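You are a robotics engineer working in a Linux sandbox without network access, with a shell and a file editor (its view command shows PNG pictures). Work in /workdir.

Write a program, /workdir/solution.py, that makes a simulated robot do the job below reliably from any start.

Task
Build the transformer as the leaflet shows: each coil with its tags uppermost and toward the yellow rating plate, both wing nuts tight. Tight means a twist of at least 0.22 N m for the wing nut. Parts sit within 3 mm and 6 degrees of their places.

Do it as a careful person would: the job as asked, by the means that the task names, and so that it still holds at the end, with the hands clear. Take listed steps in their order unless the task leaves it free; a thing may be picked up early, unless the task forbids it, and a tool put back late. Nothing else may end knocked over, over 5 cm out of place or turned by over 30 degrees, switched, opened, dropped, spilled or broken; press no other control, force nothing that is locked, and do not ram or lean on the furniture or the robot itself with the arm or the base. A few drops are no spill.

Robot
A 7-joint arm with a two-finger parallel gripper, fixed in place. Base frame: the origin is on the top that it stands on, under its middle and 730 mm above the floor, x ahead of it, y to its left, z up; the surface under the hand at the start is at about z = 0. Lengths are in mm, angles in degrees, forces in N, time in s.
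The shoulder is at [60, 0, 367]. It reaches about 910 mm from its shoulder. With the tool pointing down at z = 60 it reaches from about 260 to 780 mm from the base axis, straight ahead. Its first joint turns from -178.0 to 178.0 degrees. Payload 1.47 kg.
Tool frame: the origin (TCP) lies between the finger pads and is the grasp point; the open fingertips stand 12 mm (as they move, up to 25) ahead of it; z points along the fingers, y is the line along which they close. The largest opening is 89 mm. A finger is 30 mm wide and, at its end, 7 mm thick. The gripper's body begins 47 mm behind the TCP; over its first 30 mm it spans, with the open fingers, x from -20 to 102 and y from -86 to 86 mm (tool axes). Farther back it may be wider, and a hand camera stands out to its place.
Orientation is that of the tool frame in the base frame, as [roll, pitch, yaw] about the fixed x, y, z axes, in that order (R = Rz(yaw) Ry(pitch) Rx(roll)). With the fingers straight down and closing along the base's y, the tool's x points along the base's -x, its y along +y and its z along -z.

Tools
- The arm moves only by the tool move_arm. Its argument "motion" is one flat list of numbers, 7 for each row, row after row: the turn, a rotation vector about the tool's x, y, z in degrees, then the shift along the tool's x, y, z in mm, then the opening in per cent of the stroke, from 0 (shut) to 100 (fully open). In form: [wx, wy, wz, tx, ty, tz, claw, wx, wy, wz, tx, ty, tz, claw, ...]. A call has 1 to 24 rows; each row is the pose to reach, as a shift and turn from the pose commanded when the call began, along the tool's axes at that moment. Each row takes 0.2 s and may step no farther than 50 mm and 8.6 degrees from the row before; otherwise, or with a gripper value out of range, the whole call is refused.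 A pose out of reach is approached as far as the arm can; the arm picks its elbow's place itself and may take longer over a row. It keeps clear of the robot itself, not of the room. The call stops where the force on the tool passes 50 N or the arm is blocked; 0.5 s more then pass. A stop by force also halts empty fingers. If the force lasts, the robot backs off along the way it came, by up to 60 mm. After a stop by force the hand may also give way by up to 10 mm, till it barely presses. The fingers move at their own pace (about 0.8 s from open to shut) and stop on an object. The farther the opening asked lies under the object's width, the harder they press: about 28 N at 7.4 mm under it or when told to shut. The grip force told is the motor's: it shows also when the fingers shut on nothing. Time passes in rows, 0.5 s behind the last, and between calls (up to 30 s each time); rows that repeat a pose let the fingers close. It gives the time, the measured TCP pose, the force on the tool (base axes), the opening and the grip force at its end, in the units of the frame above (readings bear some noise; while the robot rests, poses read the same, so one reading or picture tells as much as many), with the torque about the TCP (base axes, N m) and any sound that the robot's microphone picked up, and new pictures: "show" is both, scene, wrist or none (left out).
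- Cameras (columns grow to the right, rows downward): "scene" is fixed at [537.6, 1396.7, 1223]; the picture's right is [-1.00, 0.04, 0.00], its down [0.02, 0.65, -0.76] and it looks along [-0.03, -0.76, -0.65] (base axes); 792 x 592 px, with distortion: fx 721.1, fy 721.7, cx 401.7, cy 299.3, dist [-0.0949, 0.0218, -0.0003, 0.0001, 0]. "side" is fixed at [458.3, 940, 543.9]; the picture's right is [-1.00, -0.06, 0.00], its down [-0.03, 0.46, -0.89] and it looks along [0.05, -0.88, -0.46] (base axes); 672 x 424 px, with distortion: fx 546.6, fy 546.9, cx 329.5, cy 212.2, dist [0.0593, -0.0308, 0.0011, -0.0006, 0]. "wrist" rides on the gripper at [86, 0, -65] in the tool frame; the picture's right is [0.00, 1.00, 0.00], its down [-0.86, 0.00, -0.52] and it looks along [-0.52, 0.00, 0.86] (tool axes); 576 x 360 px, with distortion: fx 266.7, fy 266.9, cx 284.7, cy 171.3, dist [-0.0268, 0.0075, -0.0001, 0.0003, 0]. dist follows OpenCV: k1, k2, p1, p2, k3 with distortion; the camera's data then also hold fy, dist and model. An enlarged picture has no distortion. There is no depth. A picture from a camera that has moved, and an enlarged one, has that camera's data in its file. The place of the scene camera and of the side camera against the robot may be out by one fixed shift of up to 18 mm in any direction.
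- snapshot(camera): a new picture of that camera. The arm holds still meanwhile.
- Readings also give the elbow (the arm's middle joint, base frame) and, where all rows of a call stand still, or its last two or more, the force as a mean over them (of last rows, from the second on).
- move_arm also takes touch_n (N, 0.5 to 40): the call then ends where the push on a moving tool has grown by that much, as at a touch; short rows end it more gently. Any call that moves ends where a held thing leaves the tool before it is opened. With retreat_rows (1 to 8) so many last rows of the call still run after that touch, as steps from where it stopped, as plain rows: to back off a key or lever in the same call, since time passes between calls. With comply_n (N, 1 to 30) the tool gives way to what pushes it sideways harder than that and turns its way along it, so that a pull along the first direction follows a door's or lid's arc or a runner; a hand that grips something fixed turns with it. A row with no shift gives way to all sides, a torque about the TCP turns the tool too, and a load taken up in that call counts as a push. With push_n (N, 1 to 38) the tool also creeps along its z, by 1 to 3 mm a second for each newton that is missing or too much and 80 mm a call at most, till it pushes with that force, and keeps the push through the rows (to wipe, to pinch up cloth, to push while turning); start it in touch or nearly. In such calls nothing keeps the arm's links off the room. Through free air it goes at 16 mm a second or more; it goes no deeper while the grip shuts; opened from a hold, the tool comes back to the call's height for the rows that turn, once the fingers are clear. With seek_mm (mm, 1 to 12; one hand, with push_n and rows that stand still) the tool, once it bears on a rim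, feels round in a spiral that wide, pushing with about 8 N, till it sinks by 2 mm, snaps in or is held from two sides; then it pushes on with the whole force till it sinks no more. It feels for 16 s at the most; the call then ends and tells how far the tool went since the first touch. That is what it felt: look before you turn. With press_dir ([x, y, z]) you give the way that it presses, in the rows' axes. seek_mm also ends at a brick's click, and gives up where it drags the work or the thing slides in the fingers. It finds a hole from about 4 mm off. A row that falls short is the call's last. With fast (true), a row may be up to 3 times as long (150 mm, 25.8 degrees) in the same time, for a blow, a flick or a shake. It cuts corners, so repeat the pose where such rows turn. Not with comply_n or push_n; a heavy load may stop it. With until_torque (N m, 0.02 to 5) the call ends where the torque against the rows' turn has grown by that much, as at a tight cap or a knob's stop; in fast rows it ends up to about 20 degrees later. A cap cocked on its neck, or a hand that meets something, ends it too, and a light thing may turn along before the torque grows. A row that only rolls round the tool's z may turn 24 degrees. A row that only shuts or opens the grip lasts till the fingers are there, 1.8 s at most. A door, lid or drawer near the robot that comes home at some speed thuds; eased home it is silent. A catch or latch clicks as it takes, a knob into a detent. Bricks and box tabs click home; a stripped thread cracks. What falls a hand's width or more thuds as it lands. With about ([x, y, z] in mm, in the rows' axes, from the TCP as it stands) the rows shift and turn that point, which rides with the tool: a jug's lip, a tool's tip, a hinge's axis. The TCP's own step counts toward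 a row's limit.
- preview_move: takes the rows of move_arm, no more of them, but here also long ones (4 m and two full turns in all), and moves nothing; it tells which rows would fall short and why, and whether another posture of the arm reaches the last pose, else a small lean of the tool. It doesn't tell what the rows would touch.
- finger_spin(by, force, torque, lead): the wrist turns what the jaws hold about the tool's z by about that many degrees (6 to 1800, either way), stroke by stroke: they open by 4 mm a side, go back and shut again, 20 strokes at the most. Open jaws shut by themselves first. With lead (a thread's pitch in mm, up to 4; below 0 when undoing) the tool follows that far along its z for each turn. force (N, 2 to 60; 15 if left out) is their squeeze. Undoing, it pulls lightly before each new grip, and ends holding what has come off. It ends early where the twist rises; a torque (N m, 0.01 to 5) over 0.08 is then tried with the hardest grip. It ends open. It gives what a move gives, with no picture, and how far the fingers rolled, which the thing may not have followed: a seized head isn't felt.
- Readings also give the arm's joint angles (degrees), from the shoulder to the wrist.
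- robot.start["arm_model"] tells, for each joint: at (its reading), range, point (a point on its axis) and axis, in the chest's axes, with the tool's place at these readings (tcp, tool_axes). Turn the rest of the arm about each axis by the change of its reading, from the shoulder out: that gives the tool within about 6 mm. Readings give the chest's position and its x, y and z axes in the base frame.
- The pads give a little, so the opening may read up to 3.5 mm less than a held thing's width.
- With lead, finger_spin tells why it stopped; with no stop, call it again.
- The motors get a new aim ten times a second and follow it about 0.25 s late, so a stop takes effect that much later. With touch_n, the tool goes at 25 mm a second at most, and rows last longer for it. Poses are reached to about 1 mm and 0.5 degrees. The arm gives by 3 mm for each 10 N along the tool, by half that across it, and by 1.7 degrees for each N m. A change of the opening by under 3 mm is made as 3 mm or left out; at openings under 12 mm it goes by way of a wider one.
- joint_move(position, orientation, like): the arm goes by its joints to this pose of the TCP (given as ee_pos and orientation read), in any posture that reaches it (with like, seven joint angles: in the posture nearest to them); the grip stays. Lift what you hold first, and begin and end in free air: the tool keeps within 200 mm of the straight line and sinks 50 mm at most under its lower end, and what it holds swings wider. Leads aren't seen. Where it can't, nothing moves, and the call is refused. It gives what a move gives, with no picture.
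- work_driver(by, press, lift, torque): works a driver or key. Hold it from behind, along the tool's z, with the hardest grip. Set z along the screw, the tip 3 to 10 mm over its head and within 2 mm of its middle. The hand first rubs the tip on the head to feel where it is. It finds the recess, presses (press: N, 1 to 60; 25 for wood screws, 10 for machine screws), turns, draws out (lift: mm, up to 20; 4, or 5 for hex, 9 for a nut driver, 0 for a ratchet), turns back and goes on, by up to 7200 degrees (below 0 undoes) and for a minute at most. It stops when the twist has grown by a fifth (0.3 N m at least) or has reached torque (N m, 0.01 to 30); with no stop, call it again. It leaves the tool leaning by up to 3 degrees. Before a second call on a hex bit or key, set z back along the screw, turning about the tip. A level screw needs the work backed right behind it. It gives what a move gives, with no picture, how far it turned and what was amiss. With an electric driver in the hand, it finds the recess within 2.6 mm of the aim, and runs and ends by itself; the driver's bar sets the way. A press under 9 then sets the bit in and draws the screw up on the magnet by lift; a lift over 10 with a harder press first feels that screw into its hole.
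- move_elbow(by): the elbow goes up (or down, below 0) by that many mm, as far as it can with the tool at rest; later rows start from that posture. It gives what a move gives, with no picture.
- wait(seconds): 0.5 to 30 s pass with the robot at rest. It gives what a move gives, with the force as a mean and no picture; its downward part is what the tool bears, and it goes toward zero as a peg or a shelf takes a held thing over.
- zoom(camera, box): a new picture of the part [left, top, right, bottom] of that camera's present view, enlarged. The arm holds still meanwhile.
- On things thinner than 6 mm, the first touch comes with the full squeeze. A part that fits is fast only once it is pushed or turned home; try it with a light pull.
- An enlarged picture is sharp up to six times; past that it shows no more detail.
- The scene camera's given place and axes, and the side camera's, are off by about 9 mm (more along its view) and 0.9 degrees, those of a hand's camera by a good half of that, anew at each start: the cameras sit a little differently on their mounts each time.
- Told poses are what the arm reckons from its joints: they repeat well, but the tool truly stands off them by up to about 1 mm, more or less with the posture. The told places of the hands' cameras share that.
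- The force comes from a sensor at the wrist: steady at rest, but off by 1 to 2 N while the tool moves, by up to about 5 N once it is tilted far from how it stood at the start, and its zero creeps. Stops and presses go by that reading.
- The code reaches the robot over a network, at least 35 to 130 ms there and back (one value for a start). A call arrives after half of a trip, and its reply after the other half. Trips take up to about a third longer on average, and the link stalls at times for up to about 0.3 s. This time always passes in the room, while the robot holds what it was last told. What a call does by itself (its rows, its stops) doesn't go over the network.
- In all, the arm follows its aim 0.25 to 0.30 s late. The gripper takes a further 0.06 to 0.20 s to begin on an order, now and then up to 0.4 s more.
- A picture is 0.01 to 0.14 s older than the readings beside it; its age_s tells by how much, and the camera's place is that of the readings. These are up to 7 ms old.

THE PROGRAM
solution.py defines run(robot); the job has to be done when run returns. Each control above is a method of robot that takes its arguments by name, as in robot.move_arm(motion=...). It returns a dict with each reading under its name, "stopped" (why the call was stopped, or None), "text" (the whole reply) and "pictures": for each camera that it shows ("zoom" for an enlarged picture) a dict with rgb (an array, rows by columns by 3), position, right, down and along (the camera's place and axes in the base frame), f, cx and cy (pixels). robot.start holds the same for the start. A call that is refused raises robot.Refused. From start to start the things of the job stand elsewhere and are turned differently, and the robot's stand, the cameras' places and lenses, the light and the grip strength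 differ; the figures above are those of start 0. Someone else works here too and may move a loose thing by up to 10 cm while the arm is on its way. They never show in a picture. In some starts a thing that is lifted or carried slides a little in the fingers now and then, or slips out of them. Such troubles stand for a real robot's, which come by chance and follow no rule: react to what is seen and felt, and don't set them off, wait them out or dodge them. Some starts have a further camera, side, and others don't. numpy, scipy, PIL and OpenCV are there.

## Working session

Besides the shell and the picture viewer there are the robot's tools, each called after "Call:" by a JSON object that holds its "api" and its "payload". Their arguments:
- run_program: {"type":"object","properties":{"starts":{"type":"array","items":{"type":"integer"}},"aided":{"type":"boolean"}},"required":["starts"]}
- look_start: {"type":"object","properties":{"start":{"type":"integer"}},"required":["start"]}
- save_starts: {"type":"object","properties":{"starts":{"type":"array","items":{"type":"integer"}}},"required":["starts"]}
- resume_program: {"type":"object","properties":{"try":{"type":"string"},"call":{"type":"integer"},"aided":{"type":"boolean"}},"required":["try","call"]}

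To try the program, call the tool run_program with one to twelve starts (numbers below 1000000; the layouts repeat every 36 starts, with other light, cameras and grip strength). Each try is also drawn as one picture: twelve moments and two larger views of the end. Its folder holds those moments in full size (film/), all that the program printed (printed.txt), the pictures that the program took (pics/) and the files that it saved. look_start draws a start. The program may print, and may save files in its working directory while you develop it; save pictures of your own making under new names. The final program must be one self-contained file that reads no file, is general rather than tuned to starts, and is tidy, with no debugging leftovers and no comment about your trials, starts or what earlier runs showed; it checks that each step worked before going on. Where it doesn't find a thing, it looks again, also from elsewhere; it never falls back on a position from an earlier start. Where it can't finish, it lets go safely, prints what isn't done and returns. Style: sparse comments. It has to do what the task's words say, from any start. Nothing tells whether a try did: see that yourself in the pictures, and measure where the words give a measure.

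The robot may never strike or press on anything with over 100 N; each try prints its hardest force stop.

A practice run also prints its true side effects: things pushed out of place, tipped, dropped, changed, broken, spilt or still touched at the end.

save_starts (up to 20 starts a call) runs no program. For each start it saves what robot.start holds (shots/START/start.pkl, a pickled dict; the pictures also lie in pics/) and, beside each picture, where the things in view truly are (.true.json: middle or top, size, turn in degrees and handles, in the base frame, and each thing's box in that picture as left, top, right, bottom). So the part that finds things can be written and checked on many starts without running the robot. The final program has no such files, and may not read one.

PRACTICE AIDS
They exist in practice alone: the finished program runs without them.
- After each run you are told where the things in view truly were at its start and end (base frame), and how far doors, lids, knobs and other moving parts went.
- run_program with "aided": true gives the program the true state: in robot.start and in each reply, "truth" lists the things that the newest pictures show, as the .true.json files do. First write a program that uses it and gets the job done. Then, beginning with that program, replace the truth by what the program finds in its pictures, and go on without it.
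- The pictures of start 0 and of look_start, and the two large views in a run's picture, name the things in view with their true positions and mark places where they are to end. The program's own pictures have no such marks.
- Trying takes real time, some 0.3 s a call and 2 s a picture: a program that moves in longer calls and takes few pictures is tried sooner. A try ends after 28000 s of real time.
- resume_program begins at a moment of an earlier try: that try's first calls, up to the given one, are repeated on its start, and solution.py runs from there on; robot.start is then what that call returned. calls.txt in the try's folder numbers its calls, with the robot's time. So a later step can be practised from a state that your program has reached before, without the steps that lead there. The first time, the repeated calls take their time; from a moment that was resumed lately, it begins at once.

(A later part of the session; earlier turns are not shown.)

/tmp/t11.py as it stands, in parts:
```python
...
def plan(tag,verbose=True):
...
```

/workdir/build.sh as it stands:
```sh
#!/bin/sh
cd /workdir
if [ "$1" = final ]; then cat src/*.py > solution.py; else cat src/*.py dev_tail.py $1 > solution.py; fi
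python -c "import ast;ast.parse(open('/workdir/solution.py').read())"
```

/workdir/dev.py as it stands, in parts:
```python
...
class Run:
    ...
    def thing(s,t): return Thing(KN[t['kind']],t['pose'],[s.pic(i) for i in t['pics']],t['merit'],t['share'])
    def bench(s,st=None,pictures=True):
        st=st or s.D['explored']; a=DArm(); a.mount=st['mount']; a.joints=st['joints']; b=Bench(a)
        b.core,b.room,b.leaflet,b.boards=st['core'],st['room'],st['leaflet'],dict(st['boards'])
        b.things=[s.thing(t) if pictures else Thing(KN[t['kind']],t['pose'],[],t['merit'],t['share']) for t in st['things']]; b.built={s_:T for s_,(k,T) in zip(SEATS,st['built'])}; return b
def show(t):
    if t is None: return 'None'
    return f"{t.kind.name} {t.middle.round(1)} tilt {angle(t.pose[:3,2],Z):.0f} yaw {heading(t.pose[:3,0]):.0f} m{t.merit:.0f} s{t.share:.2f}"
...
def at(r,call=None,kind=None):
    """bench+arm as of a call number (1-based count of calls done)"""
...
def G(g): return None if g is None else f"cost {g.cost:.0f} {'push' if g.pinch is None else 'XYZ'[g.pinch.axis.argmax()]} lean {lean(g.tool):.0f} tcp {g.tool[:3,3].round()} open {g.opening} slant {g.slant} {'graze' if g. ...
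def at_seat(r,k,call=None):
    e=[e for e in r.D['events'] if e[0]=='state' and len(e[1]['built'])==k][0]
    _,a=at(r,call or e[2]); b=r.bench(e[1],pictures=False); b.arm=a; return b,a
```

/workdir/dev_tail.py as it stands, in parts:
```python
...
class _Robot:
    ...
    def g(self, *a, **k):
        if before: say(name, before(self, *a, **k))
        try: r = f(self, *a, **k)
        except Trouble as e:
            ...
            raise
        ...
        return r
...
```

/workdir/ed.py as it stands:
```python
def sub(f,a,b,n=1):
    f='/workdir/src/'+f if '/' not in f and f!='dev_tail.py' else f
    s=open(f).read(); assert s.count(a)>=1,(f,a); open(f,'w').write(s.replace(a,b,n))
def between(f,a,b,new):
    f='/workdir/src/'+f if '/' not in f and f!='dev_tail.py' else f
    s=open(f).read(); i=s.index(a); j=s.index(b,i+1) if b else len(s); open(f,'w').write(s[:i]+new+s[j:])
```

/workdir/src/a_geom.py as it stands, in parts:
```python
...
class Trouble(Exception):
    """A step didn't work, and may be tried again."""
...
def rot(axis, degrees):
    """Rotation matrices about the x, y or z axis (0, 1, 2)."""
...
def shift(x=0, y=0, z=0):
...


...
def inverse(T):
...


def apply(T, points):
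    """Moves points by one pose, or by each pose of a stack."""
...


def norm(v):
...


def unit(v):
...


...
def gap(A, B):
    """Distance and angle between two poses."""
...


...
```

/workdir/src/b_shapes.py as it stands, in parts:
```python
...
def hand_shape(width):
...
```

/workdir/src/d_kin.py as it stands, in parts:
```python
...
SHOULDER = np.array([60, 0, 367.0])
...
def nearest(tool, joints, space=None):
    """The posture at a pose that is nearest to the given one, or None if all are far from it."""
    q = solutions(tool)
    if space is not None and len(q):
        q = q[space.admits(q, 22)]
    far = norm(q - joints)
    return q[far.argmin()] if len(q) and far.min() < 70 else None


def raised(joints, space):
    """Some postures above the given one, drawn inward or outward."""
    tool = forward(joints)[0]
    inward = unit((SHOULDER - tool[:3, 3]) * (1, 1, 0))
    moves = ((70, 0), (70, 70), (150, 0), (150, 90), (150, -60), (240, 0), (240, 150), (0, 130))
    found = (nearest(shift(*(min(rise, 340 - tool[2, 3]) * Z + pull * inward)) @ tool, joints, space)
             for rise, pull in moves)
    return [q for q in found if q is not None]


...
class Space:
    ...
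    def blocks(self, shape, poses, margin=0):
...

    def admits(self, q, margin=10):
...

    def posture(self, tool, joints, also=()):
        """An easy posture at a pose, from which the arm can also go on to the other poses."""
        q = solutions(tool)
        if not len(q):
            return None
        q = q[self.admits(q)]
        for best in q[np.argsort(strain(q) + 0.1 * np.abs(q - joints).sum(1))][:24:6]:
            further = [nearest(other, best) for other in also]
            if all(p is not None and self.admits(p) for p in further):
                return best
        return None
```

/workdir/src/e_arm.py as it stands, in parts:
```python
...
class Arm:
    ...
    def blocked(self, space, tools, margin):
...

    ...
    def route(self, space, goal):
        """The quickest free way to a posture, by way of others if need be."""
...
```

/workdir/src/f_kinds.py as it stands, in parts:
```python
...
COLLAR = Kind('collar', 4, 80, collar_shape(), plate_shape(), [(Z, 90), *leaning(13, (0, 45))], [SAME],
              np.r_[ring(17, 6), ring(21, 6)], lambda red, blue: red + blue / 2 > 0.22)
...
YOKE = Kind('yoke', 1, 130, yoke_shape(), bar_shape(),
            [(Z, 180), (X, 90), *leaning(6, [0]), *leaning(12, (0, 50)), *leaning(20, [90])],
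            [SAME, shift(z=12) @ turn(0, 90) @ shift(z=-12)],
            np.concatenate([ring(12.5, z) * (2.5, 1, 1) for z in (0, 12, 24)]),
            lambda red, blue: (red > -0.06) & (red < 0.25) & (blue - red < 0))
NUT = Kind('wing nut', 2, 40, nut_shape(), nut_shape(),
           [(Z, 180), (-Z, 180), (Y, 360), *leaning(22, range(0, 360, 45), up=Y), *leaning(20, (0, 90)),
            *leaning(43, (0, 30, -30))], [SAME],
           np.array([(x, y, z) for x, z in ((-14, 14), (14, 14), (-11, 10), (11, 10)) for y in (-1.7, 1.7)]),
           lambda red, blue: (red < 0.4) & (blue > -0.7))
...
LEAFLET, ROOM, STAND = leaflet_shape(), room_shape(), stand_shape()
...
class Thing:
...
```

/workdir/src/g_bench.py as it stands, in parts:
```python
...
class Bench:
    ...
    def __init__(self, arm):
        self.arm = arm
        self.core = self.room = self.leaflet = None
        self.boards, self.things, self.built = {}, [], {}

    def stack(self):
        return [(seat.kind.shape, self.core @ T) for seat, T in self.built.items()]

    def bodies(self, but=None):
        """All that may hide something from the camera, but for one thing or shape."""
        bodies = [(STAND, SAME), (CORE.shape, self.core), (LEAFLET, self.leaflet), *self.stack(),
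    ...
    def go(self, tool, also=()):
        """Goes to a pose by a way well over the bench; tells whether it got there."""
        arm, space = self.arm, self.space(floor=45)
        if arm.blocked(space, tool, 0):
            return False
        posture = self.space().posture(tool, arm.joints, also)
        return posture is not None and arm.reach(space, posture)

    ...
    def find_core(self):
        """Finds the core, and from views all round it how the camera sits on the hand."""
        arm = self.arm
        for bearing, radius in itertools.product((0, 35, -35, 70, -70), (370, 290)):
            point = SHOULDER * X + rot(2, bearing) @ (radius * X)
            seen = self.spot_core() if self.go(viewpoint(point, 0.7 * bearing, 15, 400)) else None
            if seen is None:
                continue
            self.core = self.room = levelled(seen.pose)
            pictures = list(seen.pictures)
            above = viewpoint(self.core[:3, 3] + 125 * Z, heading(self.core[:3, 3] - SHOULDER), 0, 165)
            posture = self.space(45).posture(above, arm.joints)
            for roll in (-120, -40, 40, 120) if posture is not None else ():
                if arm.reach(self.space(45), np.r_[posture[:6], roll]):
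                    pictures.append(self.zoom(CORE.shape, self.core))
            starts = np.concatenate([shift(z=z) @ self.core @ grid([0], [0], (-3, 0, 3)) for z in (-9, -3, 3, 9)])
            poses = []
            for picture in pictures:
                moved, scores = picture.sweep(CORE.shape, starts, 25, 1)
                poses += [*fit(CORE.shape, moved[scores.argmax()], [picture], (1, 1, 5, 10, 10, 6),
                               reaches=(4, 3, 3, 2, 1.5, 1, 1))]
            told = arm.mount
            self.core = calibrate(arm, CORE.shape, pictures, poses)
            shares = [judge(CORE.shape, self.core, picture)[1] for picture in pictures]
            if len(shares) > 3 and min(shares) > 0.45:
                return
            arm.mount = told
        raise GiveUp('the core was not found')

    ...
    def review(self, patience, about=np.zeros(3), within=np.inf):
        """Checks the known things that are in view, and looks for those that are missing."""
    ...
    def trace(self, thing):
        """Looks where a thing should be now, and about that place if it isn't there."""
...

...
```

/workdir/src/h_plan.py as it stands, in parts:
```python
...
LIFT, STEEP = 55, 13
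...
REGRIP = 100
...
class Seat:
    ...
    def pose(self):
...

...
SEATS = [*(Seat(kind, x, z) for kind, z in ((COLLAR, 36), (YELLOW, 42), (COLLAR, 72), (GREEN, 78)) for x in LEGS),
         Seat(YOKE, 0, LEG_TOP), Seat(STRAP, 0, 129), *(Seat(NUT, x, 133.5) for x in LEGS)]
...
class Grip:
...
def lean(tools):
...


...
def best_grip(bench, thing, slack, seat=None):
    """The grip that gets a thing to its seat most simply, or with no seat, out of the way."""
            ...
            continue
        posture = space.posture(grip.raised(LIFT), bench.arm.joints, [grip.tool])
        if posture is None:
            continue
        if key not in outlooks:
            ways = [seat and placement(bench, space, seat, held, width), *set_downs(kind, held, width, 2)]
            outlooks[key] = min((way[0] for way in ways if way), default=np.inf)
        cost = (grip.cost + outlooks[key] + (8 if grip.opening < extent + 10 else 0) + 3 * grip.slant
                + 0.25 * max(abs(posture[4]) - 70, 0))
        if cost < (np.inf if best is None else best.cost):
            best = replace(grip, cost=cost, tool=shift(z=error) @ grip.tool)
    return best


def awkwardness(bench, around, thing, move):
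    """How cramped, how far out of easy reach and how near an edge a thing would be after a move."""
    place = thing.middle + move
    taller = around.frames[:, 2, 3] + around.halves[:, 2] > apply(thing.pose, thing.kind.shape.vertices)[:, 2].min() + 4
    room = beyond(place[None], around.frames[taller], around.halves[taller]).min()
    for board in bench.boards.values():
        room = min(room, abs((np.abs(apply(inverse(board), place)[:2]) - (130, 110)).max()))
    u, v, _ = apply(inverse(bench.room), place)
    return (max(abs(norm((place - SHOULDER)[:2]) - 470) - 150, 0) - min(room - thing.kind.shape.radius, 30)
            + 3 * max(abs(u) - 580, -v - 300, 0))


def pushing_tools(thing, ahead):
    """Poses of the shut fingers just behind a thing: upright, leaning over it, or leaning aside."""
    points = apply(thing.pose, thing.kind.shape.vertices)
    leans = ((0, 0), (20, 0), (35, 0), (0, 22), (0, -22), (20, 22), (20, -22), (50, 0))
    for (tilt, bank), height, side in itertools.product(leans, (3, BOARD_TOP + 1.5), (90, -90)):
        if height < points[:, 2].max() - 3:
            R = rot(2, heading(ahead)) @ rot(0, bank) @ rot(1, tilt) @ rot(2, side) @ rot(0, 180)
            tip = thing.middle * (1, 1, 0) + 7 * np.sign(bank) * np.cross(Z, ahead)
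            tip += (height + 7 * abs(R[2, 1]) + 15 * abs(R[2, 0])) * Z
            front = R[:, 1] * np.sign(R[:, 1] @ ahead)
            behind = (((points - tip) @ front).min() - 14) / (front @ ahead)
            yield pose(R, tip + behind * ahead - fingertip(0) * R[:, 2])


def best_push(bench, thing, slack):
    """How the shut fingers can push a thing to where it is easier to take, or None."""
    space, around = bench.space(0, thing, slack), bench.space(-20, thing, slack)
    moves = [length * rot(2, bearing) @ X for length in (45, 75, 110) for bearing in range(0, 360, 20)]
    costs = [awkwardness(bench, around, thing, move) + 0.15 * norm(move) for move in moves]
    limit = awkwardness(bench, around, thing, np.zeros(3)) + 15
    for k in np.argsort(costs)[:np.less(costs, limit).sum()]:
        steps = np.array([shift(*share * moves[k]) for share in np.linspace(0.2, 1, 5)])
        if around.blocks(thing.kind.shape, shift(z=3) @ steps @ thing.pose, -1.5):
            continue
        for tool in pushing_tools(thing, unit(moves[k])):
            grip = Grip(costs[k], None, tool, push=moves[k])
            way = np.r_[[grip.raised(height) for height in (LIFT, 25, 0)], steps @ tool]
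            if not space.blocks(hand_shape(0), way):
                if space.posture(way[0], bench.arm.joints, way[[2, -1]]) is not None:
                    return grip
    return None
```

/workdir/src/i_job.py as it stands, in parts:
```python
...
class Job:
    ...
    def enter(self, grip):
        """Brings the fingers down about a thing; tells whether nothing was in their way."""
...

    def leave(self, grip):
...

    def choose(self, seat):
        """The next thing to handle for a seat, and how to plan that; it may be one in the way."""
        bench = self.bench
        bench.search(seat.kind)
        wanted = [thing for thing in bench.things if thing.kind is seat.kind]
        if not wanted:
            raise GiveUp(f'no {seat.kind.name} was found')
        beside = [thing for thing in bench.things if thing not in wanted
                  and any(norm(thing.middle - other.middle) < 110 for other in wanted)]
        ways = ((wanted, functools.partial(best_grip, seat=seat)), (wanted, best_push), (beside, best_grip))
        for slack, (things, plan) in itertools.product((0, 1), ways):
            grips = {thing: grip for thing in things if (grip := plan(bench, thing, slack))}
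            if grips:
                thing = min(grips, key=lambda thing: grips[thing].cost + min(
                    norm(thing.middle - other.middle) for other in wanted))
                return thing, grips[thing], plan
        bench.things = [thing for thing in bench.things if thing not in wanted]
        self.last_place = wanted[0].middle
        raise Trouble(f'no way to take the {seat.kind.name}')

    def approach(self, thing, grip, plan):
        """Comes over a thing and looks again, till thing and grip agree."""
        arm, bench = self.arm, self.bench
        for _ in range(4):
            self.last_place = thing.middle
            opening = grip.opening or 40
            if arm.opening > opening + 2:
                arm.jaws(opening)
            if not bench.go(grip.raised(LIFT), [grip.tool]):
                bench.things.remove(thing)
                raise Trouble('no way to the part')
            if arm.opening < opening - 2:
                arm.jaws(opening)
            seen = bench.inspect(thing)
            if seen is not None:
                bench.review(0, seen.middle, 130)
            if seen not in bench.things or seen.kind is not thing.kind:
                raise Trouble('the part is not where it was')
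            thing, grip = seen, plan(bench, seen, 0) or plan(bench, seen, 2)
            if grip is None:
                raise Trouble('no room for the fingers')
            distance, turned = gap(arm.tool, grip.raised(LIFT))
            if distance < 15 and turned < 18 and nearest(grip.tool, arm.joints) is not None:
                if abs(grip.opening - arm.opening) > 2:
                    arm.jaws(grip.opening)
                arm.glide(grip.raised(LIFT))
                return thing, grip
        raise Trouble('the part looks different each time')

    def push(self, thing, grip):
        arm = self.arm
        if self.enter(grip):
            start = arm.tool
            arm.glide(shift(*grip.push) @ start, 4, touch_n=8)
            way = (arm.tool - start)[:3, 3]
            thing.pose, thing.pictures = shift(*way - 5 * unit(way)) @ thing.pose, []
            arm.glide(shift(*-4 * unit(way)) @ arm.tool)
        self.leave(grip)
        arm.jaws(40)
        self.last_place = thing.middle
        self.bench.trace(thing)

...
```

View /workdir/v/a.png

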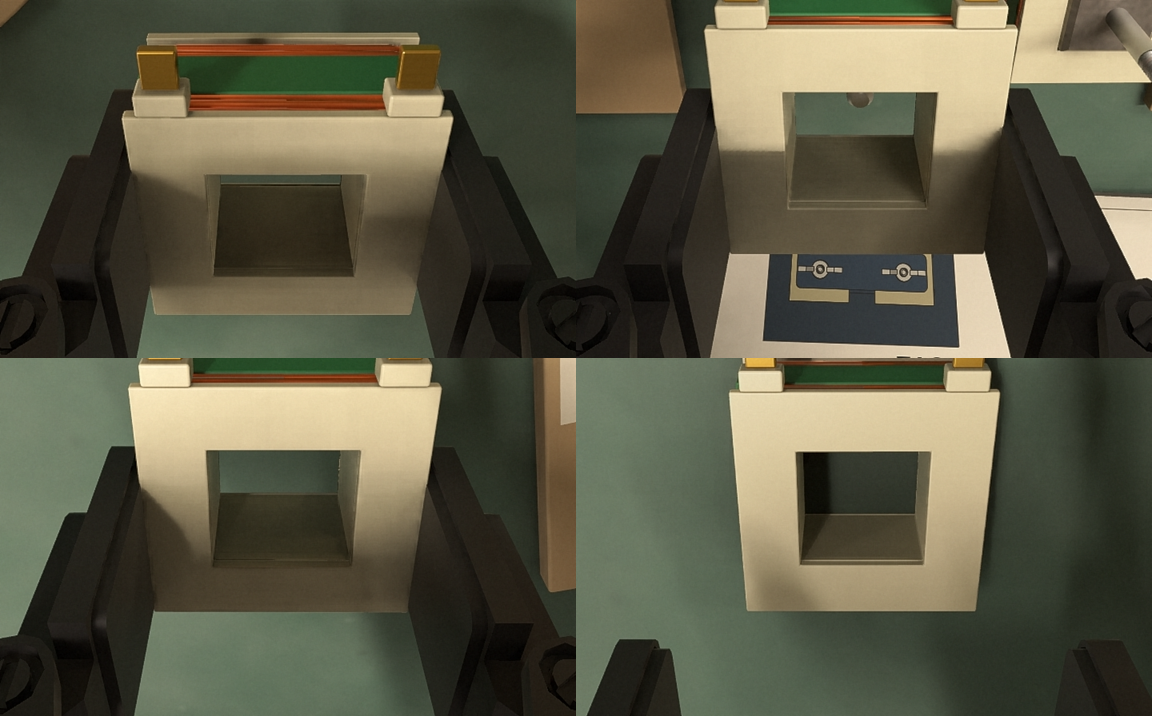

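```bash
cd /workdir && python - <<'E'
from ed import *
sub('d_kin.py','q = q[space.admits(q, 22)]','q = q[space.admits(q, 9)]')
sub('d_kin.py','moves = ((70, 0), (70, 70),','moves = ((70, 0), (70, 70), (60, -80),')
sub('g_bench.py','''        self.boards, self.things, self.built = {}, [], {}
''','''        self.boards, self.things, self.built = {}, [], {}
        self.failed = []

    def failures(self, tool):
        """How often the hand has failed at about this pose."""
        return sum(distance < 20 and turned < 10 for distance, turned in (gap(tool, T) for T in self.failed))
''')
sub('h_plan.py','''                + 0.25 * max(abs(posture[4]) - 70, 0))''','''                + 0.25 * max(abs(posture[4]) - 70, 0) + 40 * bench.failures(grip.tool))''')
sub('h_plan.py','''    leans = ((0, 0), (20, 0), (35, 0), (0, 22), (0, -22), (20, 22), (20, -22), (50, 0))
''','''    leans = [(0, 0), (20, 0), (35, 0), *itertools.product((0, 20), (22, -22, 34, -34)), (50, 0), (0, 55), (0, -55)]
''')
between('h_plan.py','def best_push',None,'''def best_push(bench, thing, slack, gain):
    """How the shut fingers can push a thing to where it is less awkward by some gain, or None."""
    space, around = bench.space(0, thing, slack), bench.space(-20, thing, slack)
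    moves = [length * rot(2, bearing) @ X for length in (45, 75, 110) for bearing in range(0, 360, 20)]
    costs = [awkwardness(bench, around, thing, move) + 0.15 * norm(move) for move in moves]
    limit = awkwardness(bench, around, thing, np.zeros(3)) - gain
    for k in np.argsort(costs)[:np.less(costs, limit).sum()]:
        steps = np.array([shift(*share * moves[k]) for share in np.linspace(0.2, 1, 5)])
        if around.blocks(thing.kind.shape, shift(z=3) @ steps @ thing.pose, -1.5):
            continue
        for tool, slant in itertools.product(pushing_tools(thing, unit(moves[k])), (0, 2.2)):
            if slant and lean(tool) < 50 or bench.failures(tool):
                continue
            grip = Grip(4 * REGRIP + costs[k], None, tool, slant=slant, push=moves[k])
            way = np.r_[[grip.raised(height) for height in (LIFT, 32, STEEP, 0)], steps @ tool]
            if not space.blocks(hand_shape(0), way):
                if space.posture(way[0], bench.arm.joints, way[[3, -1]]) is not None:
                    return grip
    return None


def best_move(bench, thing, slack, seat):
    """The best grip; or a push, where there is no grip or only a chancy one."""
    grip = best_grip(bench, thing, slack, seat)
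    if grip is None:
        return best_push(bench, thing, slack, -15)
    if grip.grazing and lean(grip.tool) > 25 or bench.failures(grip.tool):
        return best_push(bench, thing, slack, 10) or grip
    return grip


''')
sub('i_job.py','ways = ((wanted, functools.partial(best_grip, seat=seat)), (wanted, best_push), (beside, best_grip))','ways = ((wanted, functools.partial(best_move, seat=seat)), (beside, best_grip))')
sub('i_job.py','''                bench.things.remove(thing)
                raise Trouble('no way to the part')''','''                bench.things.remove(thing)
                bench.failed.append(grip.tool)
                raise Trouble('no way to the part')''')
sub('i_job.py','''            thing, grip = seen, plan(bench, seen, 0) or plan(bench, seen, 2)
''','''            moved, thing = seen.middle - thing.middle, seen
            if grip.push is not None and norm(moved) < 4:
                grip = replace(grip, tool=shift(*moved[:2]) @ grip.tool)
            else:
                grip = plan(bench, thing, 0) or plan(bench, thing, 2)
''')
sub('i_job.py','''        arm = self.arm
        if self.enter(grip):
            start = arm.tool''','''        arm = self.arm
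        self.bench.failed.append(grip.tool)
        if self.enter(grip):
            start = arm.tool''')
sub('i_job.py','''            self.leave(grip)
            bench.review(6, thing.middle, 130)''','''            self.leave(grip)
            bench.failed.append(grip.tool)
            bench.review(6, thing.middle, 130)''')
sub('i_job.py','''            self.leave(grip)
            bench.trace(thing)''','''            self.leave(grip)
            bench.failed.append(grip.tool)
            bench.trace(thing)''')
E
cat > /tmp/t29.py <<'E'
import sys; sys.path.insert(0,'/workdir')
from dev import *
exec(open('/tmp/t28.py').read().split("r=Run('026_start53')")[0])
def cyc(b,a,t,seat,n=3):
    for k in range(n):
        t0=time.time(); g=best_move(b,t,0,seat) or best_move(b,t,1,seat)
        if g is None: print(show(t),None,round(time.time()-t0,1)); return
        a.width=g.opening or 40; q=b.space().posture(g.raised(LIFT),a.joints,[g.tool]); 
        ok=q is not None and not a.blocked(b.space(45),g.raised(LIFT),0) and a.route(b.space(45),q) is not None
        print(show(t),G(g),None if q is None else q.round(),'route',ok,round(time.time()-t0,1))
        if ok: return g
        b.failed.append(g.tool)
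if __name__=='__main__':
  r=Run('026_start53'); seat=SEATS[5]
  for call in (203,211,216):
    b,a=at(r,call); 
    e=[e for e in r.D['events'] if e[0]=='add' and e[1]['kind']=='collar' and r.D['pics'][e[2]]['call']<=211][-1][1]
    b.things=[t for t in b.things if t.kind is not COLLAR]; t=Thing(COLLAR,e['pose']); b.things.append(t); cyc(b,a,t,seat)
  r=Run('026_start64'); b,a=at_seat(r,11); t=b.things[0]; cyc(b,a,t,SEATS[11])
  for x in (142,133.5):
    t.pose=min([e[1]['pose'] for e in r.D['events'] if e[0]=='add' and e[1]['kind']=='wing nut'],key=lambda T:abs(apply(T,NUT.shape.middle)[0]-x)); cyc(b,a,t,SEATS[11])
  r=Run('026_start85'); b,a=at_seat(r,8); t=[t for t in b.things if t.kind is YOKE][0]
  for e in [e[1] for e in r.D['events'] if e[0]=='add' and e[1]['kind']=='yoke'][1:5]:
    t.pose=e['pose']; cyc(b,a,t,SEATS[8])
E
python /tmp/t29.py; sed -n '/^def in_hand/,/^def /p' src/f_kinds.py src/c_vision.py
```

```text
collar [216.5   5.7  19.5] tilt 1 yaw 91 m0 s0.00 cost 24 Y lean 0 tcp [216.   6.  36.] open 62 slant 0   [-36.   6.  47. 163. 159. -14. 120.] route True 3.2
collar [216.5   5.7  19.5] tilt 1 yaw 91 m0 s0.00 cost 30 X lean 0 tcp [216.   6.  38.] open 62 slant 0   None route False 2.2
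collar [216.5   5.7  19.5] tilt 1 yaw 91 m0 s0.00 cost 32 Y lean 0 tcp [216.   6.  38.] open 62 slant 0   None route False 2.2
collar [216.5   5.7  19.5] tilt 1 yaw 91 m0 s0.00 cost 32 Y lean 0 tcp [216.   6.  38.] open 62 slant 0   None route False 1.2
collar [216.5   5.7  19.5] tilt 1 yaw 91 m0 s0.00 cost 26 Y lean 0 tcp [216.   6.  36.] open 62 slant 0   [  40.    6.  -46.  163. -160.  -14. -117.] route False 3.1
collar [216.5   5.7  19.5] tilt 1 yaw 91 m0 s0.00 cost 32 X lean 0 tcp [225.   6.  36.] open 62 slant 0   [ -35.    8.   46.  161.  157.  -14. -147.] route True 1.5
wing nut [170.  153.6   9.9] tilt 76 yaw 98 m66 s0.69 cost 169 X lean 0 tcp [182. 155.  34.] open 52 slant 0 graze  [  26.   12.   34.  155.  156.  -16. -105.] route True 1.6
wing nut [141.7  84.    7.4] tilt 99 yaw 103 m66 s0.69 cost 507 push lean 55 tcp [160.  54.  29.] open 0 slant 2.2  [-19. 108.   0.] [ -30.   40.   42.  133.  -19.   74. -156.] route True 1.0
wing nut [133.5  95.4   7.2] tilt 94 yaw 121 m66 s0.69 cost 498 push lean 55 tcp [151.  68.  29.] open 0 slant 2.2  [-19. 108.   0.] [ -27.   39.   41.  135.  -17.   73. -156.] route True 1.8
yoke [817.7 256.   12.1] tilt 0 yaw 126 m276 s0.93 cost 577 push lean 34 tcp [844. 198.  31.] open 0 slant 0  [-55.  95.   0.] [ 12.  73.   2.  55.  22.  21. 144.] route True 1.8
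yoke [818.1 258.1  12.6] tilt 0 yaw -54 m276 s0.93 cost 577 push lean 34 tcp [844. 200.  31.] open 0 slant 0  [-55.  95.   0.] [ 13.  73.   1.  54.  23.  22. 144.] route True 1.0
yoke [816.7 257.8  12.7] tilt 0 yaw 126 m276 s0.93 cost 577 push lean 34 tcp [843. 200.  31.] open 0 slant 0  [-55.  95.   0.] [ 13.  73.   2.  55.  22.  21. 144.] route True 1.0
yoke [818.1 257.5  12.4] tilt 0 yaw 126 m276 s0.93 cost 577 push lean 34 tcp [844. 199.  31.] open 0 slant 0  [-55.  95.   0.] [ 13.  73.   1.  54.  23.  22. 144.] route True 1.0
def in_hand(shape, held, centre, loose, picture):
    """Where a held thing is now, and the share of its edges that bears this out.

    It may have slid down between the pads, and turned by about so many degrees.
    """
    tool, found = picture.tool, []
    down = -tool[2, :3] * (1, 0, 1)
    for tilt, slide in itertools.product((0, -2 * loose, 2 * loose), (0, 2, 4, 6, 8, 11, 14, -2)):
        T = tool @ nudged(held, centre, np.r_[np.radians(tilt) * Y, slide * down])
        slack = (loose / 2, loose, loose / 2, loose / 2, 0.5, loose / 2)
        T = inverse(tool) @ fit(shape, T, [picture], slack, (), (2, 2, 1.5, 1, 0.7), tool[:3, :3])[0]
        merit, share = judge(shape, tool @ T, picture)
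        moved, turned = apply(T @ inverse(held), centre) - centre, gap(T, held)[1]
        found.append((merit * np.exp(-0.04 * turned / loose - 0.01 * norm(moved)
                                     - 0.03 * norm(np.cross(moved, down))), share, T))
        if found[0][1] > 0.72:
            break
    _, share, T = max(found, key=lambda way: way[0])
    return T, share


def alike(kinds):
```

```bash
cd /workdir && grep -n "def beyond" -A8 src/*.py | head -12; python - <<'E'
from ed import *
sub('d_kin.py','def posture(self, tool, joints, also=()):','def posture(self, tool, joints, also=(), step=6):')
sub('d_kin.py','[:24:6]','[:24:step]')
sub('g_bench.py','posture = self.space().posture(tool, arm.joints, also)','posture = self.space().posture(tool, arm.joints, also, 1)')
sub('h_plan.py','''    u, v, _ = apply(inverse(bench.room), place)
    return (max(abs(norm((place - SHOULDER)[:2]) - 470) - 150, 0) - min(room - thing.kind.shape.radius, 30)
            + 3 * max(abs(u) - 580, -v - 300, 0))''','''    u, v, _ = apply(inverse(bench.room), place)
    from_stand = (np.abs(place - STAND.frames[0, :3, 3]) - STAND.halves[0])[:2].max()
    return (max(abs(norm((place - SHOULDER)[:2]) - 470) - 150, 0) - min(room - thing.kind.shape.radius, 30)
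            + 3 * max(abs(u) - 580, -v - 300, 0) + 4 * max(50 - from_stand, 0))''')
E
cat >> /tmp/t29.py <<'E'
  r=Run('026_start64'); b,a=at_seat(r,11); t=b.things[0]
  t.pose=min([e[1]['pose'] for e in r.D['events'] if e[0]=='add' and e[1]['kind']=='wing nut'],key=lambda T:abs(apply(T,NUT.shape.middle)[0]-133.5))
  for k in range(5):
    g=cyc(b,a,t,SEATS[11])
    if g is None or g.push is None: break
    t.pose=shift(*g.push-5*unit(g.push))@t.pose
E
python /tmp/t29.py
```

```text
src/a_geom.py:110:def beyond(points, frames, halves):
src/a_geom.py-111-    """Distances from each point to each box."""
src/a_geom.py-112-    local = np.einsum('bji,abj->abi', frames[:, :3, :3], points[:, None] - frames[:, :3, 3])
src/a_geom.py-113-    return norm(np.maximum(np.abs(local) - halves, 0))
src/a_geom.py-114-
src/a_geom.py-115-
src/a_geom.py-116-def overlap(frames, halves, others, other_halves):
src/a_geom.py-117-    """Whether any box of one set cuts any of the other, by separating axes."""
src/a_geom.py-118-    i, k = np.nonzero(beyond(frames[:, :3, 3], others, other_halves) < norm(halves)[:, None])
collar [216.5   5.7  19.5] tilt 1 yaw 91 m0 s0.00 cost 24 Y lean 0 tcp [216.   6.  36.] open 62 slant 0   [-36.   6.  47. 163. 159. -14. 120.] route True 3.0
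collar [216.5   5.7  19.5] tilt 1 yaw 91 m0 s0.00 cost 30 X lean 0 tcp [216.   6.  38.] open 62 slant 0   None route False 2.1
collar [216.5   5.7  19.5] tilt 1 yaw 91 m0 s0.00 cost 32 Y lean 0 tcp [216.   6.  38.] open 62 slant 0   None route False 1.4
collar [216.5   5.7  19.5] tilt 1 yaw 91 m0 s0.00 cost 32 Y lean 0 tcp [216.   6.  38.] open 62 slant 0   None route False 1.2
collar [216.5   5.7  19.5] tilt 1 yaw 91 m0 s0.00 cost 26 Y lean 0 tcp [216.   6.  36.] open 62 slant 0   [  40.    6.  -46.  163. -160.  -14. -117.] route False 3.0
collar [216.5   5.7  19.5] tilt 1 yaw 91 m0 s0.00 cost 32 X lean 0 tcp [225.   6.  36.] open 62 slant 0   [ -35.    8.   46.  161.  157.  -14. -147.] route True 1.5
wing nut [170.  153.6   9.9] tilt 76 yaw 98 m66 s0.69 cost 169 X lean 0 tcp [182. 155.  34.] open 52 slant 0 graze  [  26.   12.   34.  155.  156.  -16. -105.] route True 1.0
wing nut [141.7  84.    7.4] tilt 99 yaw 103 m66 s0.69 cost 769 push lean 55 tcp [160.  54.  29.] open 0 slant 2.2  [-19. 108.   0.] [ -30.   40.   42.  133.  -19.   74. -156.] route True 1.5
wing nut [133.5  95.4   7.2] tilt 94 yaw 121 m66 s0.69 cost 763 push lean 55 tcp [151.  68.  29.] open 0 slant 2.2  [-19. 108.   0.] [ -27.   39.   41.  135.  -17.   73. -156.] route True 3.3
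yoke [817.7 256.   12.1] tilt 0 yaw 126 m276 s0.93 cost 577 push lean 34 tcp [844. 198.  31.] open 0 slant 0  [-55.  95.   0.] [ 12.  73.   2.  55.  22.  21. 144.] route True 1.8
yoke [818.1 258.1  12.6] tilt 0 yaw -54 m276 s0.93 cost 577 push lean 34 tcp [844. 200.  31.] open 0 slant 0  [-55.  95.   0.] [ 13.  73.   1.  54.  23.  22. 144.] route True 1.7
yoke [816.7 257.8  12.7] tilt 0 yaw 126 m276 s0.93 cost 577 push lean 34 tcp [843. 200.  31.] open 0 slant 0  [-55.  95.   0.] [ 13.  73.   2.  55.  22.  21. 144.] route True 1.7
yoke [818.1 257.5  12.4] tilt 0 yaw 126 m276 s0.93 cost 577 push lean 34 tcp [844. 199.  31.] open 0 slant 0  [-55.  95.   0.] [ 13.  73.   1.  54.  23.  22. 144.] route True 1.8
wing nut [133.5  95.4   7.2] tilt 94 yaw 121 m66 s0.69 cost 763 push lean 55 tcp [151.  68.  29.] open 0 slant 2.2  [-19. 108.   0.] [ -27.   39.   41.  135.  -17.   73. -156.] route True 5.6
wing nut [115.2 198.8   7.2] tilt 94 yaw 121 m66 s0.69 None 12.4
```

```bash
cd /workdir && python - <<'E'
from ed import *
sub('h_plan.py','from_stand = (np.abs(place - STAND.frames[0, :3, 3]) - STAND.halves[0])[:2].max()','from_stand = max(place[0] - 138, -125 - place[1], place[1] - 270)')
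sub('h_plan.py','(50, 0), (0, 55), (0, -55)]','(50, 0), (0, 60), (0, -60)]')
sub('h_plan.py','range(0, 360, 20)]\n    costs','range(0, 360, 15)]\n    costs')
sub('/tmp/t29.py','q=b.space().posture(g.raised(LIFT),a.joints,[g.tool]); ','q=b.space().posture(g.raised(LIFT),a.joints,[g.tool],1); ')
E
python /tmp/t29.py
```

```text
collar [216.5   5.7  19.5] tilt 1 yaw 91 m0 s0.00 cost 24 Y lean 0 tcp [216.   6.  36.] open 62 slant 0   [  40.    6.  -46.  163. -160.  -14.   63.] route True 2.6
collar [216.5   5.7  19.5] tilt 1 yaw 91 m0 s0.00 cost 30 X lean 0 tcp [216.   6.  38.] open 62 slant 0   [ -37.    6.   48.  163.  162.  -14. -153.] route True 2.3
collar [216.5   5.7  19.5] tilt 1 yaw 91 m0 s0.00 cost 26 Y lean 0 tcp [216.   6.  36.] open 62 slant 0   [-36.   6.  47. 163. 159. -14. -60.] route True 2.4
wing nut [170.  153.6   9.9] tilt 76 yaw 98 m66 s0.69 cost 169 X lean 0 tcp [182. 155.  34.] open 52 slant 0 graze  [  26.   12.   34.  155.  156.  -16. -105.] route True 1.7
wing nut [141.7  84.    7.4] tilt 99 yaw 103 m66 s0.69 cost 699 push lean 60 tcp [156.  53.  28.] open 0 slant 2.2  [  0. 110.   0.] [ -34.   43.   38.  131.  -16.   77. -156.] route True 3.4
wing nut [133.5  95.4   7.2] tilt 94 yaw 121 m66 s0.69 cost 716 push lean 60 tcp [147.  66.  28.] open 0 slant 2.2  [  0. 110.   0.] [ -32.   42.   38.  133.  -13.   75. -156.] route True 4.9
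yoke [817.7 256.   12.1] tilt 0 yaw 126 m276 s0.93 cost 567 push lean 34 tcp [795. 316.  31.] open 0 slant 0  [  28. -106.    0.] [27. 70. -6. 62. -3. 15. 15.] route True 1.4
yoke [818.1 258.1  12.6] tilt 0 yaw -54 m276 s0.93 cost 568 push lean 34 tcp [795. 318.  31.] open 0 slant 0  [  28. -106.    0.] [28. 70. -6. 61. -3. 15. 15.] route True 1.4
yoke [816.7 257.8  12.7] tilt 0 yaw 126 m276 s0.93 cost 566 push lean 34 tcp [794. 318.  31.] open 0 slant 0  [  28. -106.    0.] [28. 70. -7. 62. -3. 15. 15.] route True 1.4
yoke [818.1 257.5  12.4] tilt 0 yaw 126 m276 s0.93 cost 568 push lean 34 tcp [795. 317.  31.] open 0 slant 0  [  28. -106.    0.] [28. 70. -6. 62. -3. 15. 15.] route True 1.4
wing nut [133.5  95.4   7.2] tilt 94 yaw 121 m66 s0.69 cost 716 push lean 60 tcp [147.  66.  28.] open 0 slant 2.2  [  0. 110.   0.] [ -32.   42.   38.  133.  -13.   75. -156.] route True 5.1
wing nut [133.5 200.4   7.2] tilt 94 yaw 121 m66 s0.69 cost 450 push lean 60 tcp [155. 174.  28.] open 0 slant 2.2  [-28. 106.   0.] [   2.   45.   31.  119.   -2.   79. -156.] route True 2.1
wing nut [106.3 301.8   7.2] tilt 94 yaw 121 m66 s0.69 cost 163 X lean 0 tcp [113. 305.  25.] open 52 slant 0 graze  [ 77.   8.   3. 161.  -2.  11.  51.] route True 1.4
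```

```bash
cd /workdir && sed -i 's/if grip.push is None else/if grip.push is None else/' dev_tail.py && ./build.sh
```

```text
(no output)
```

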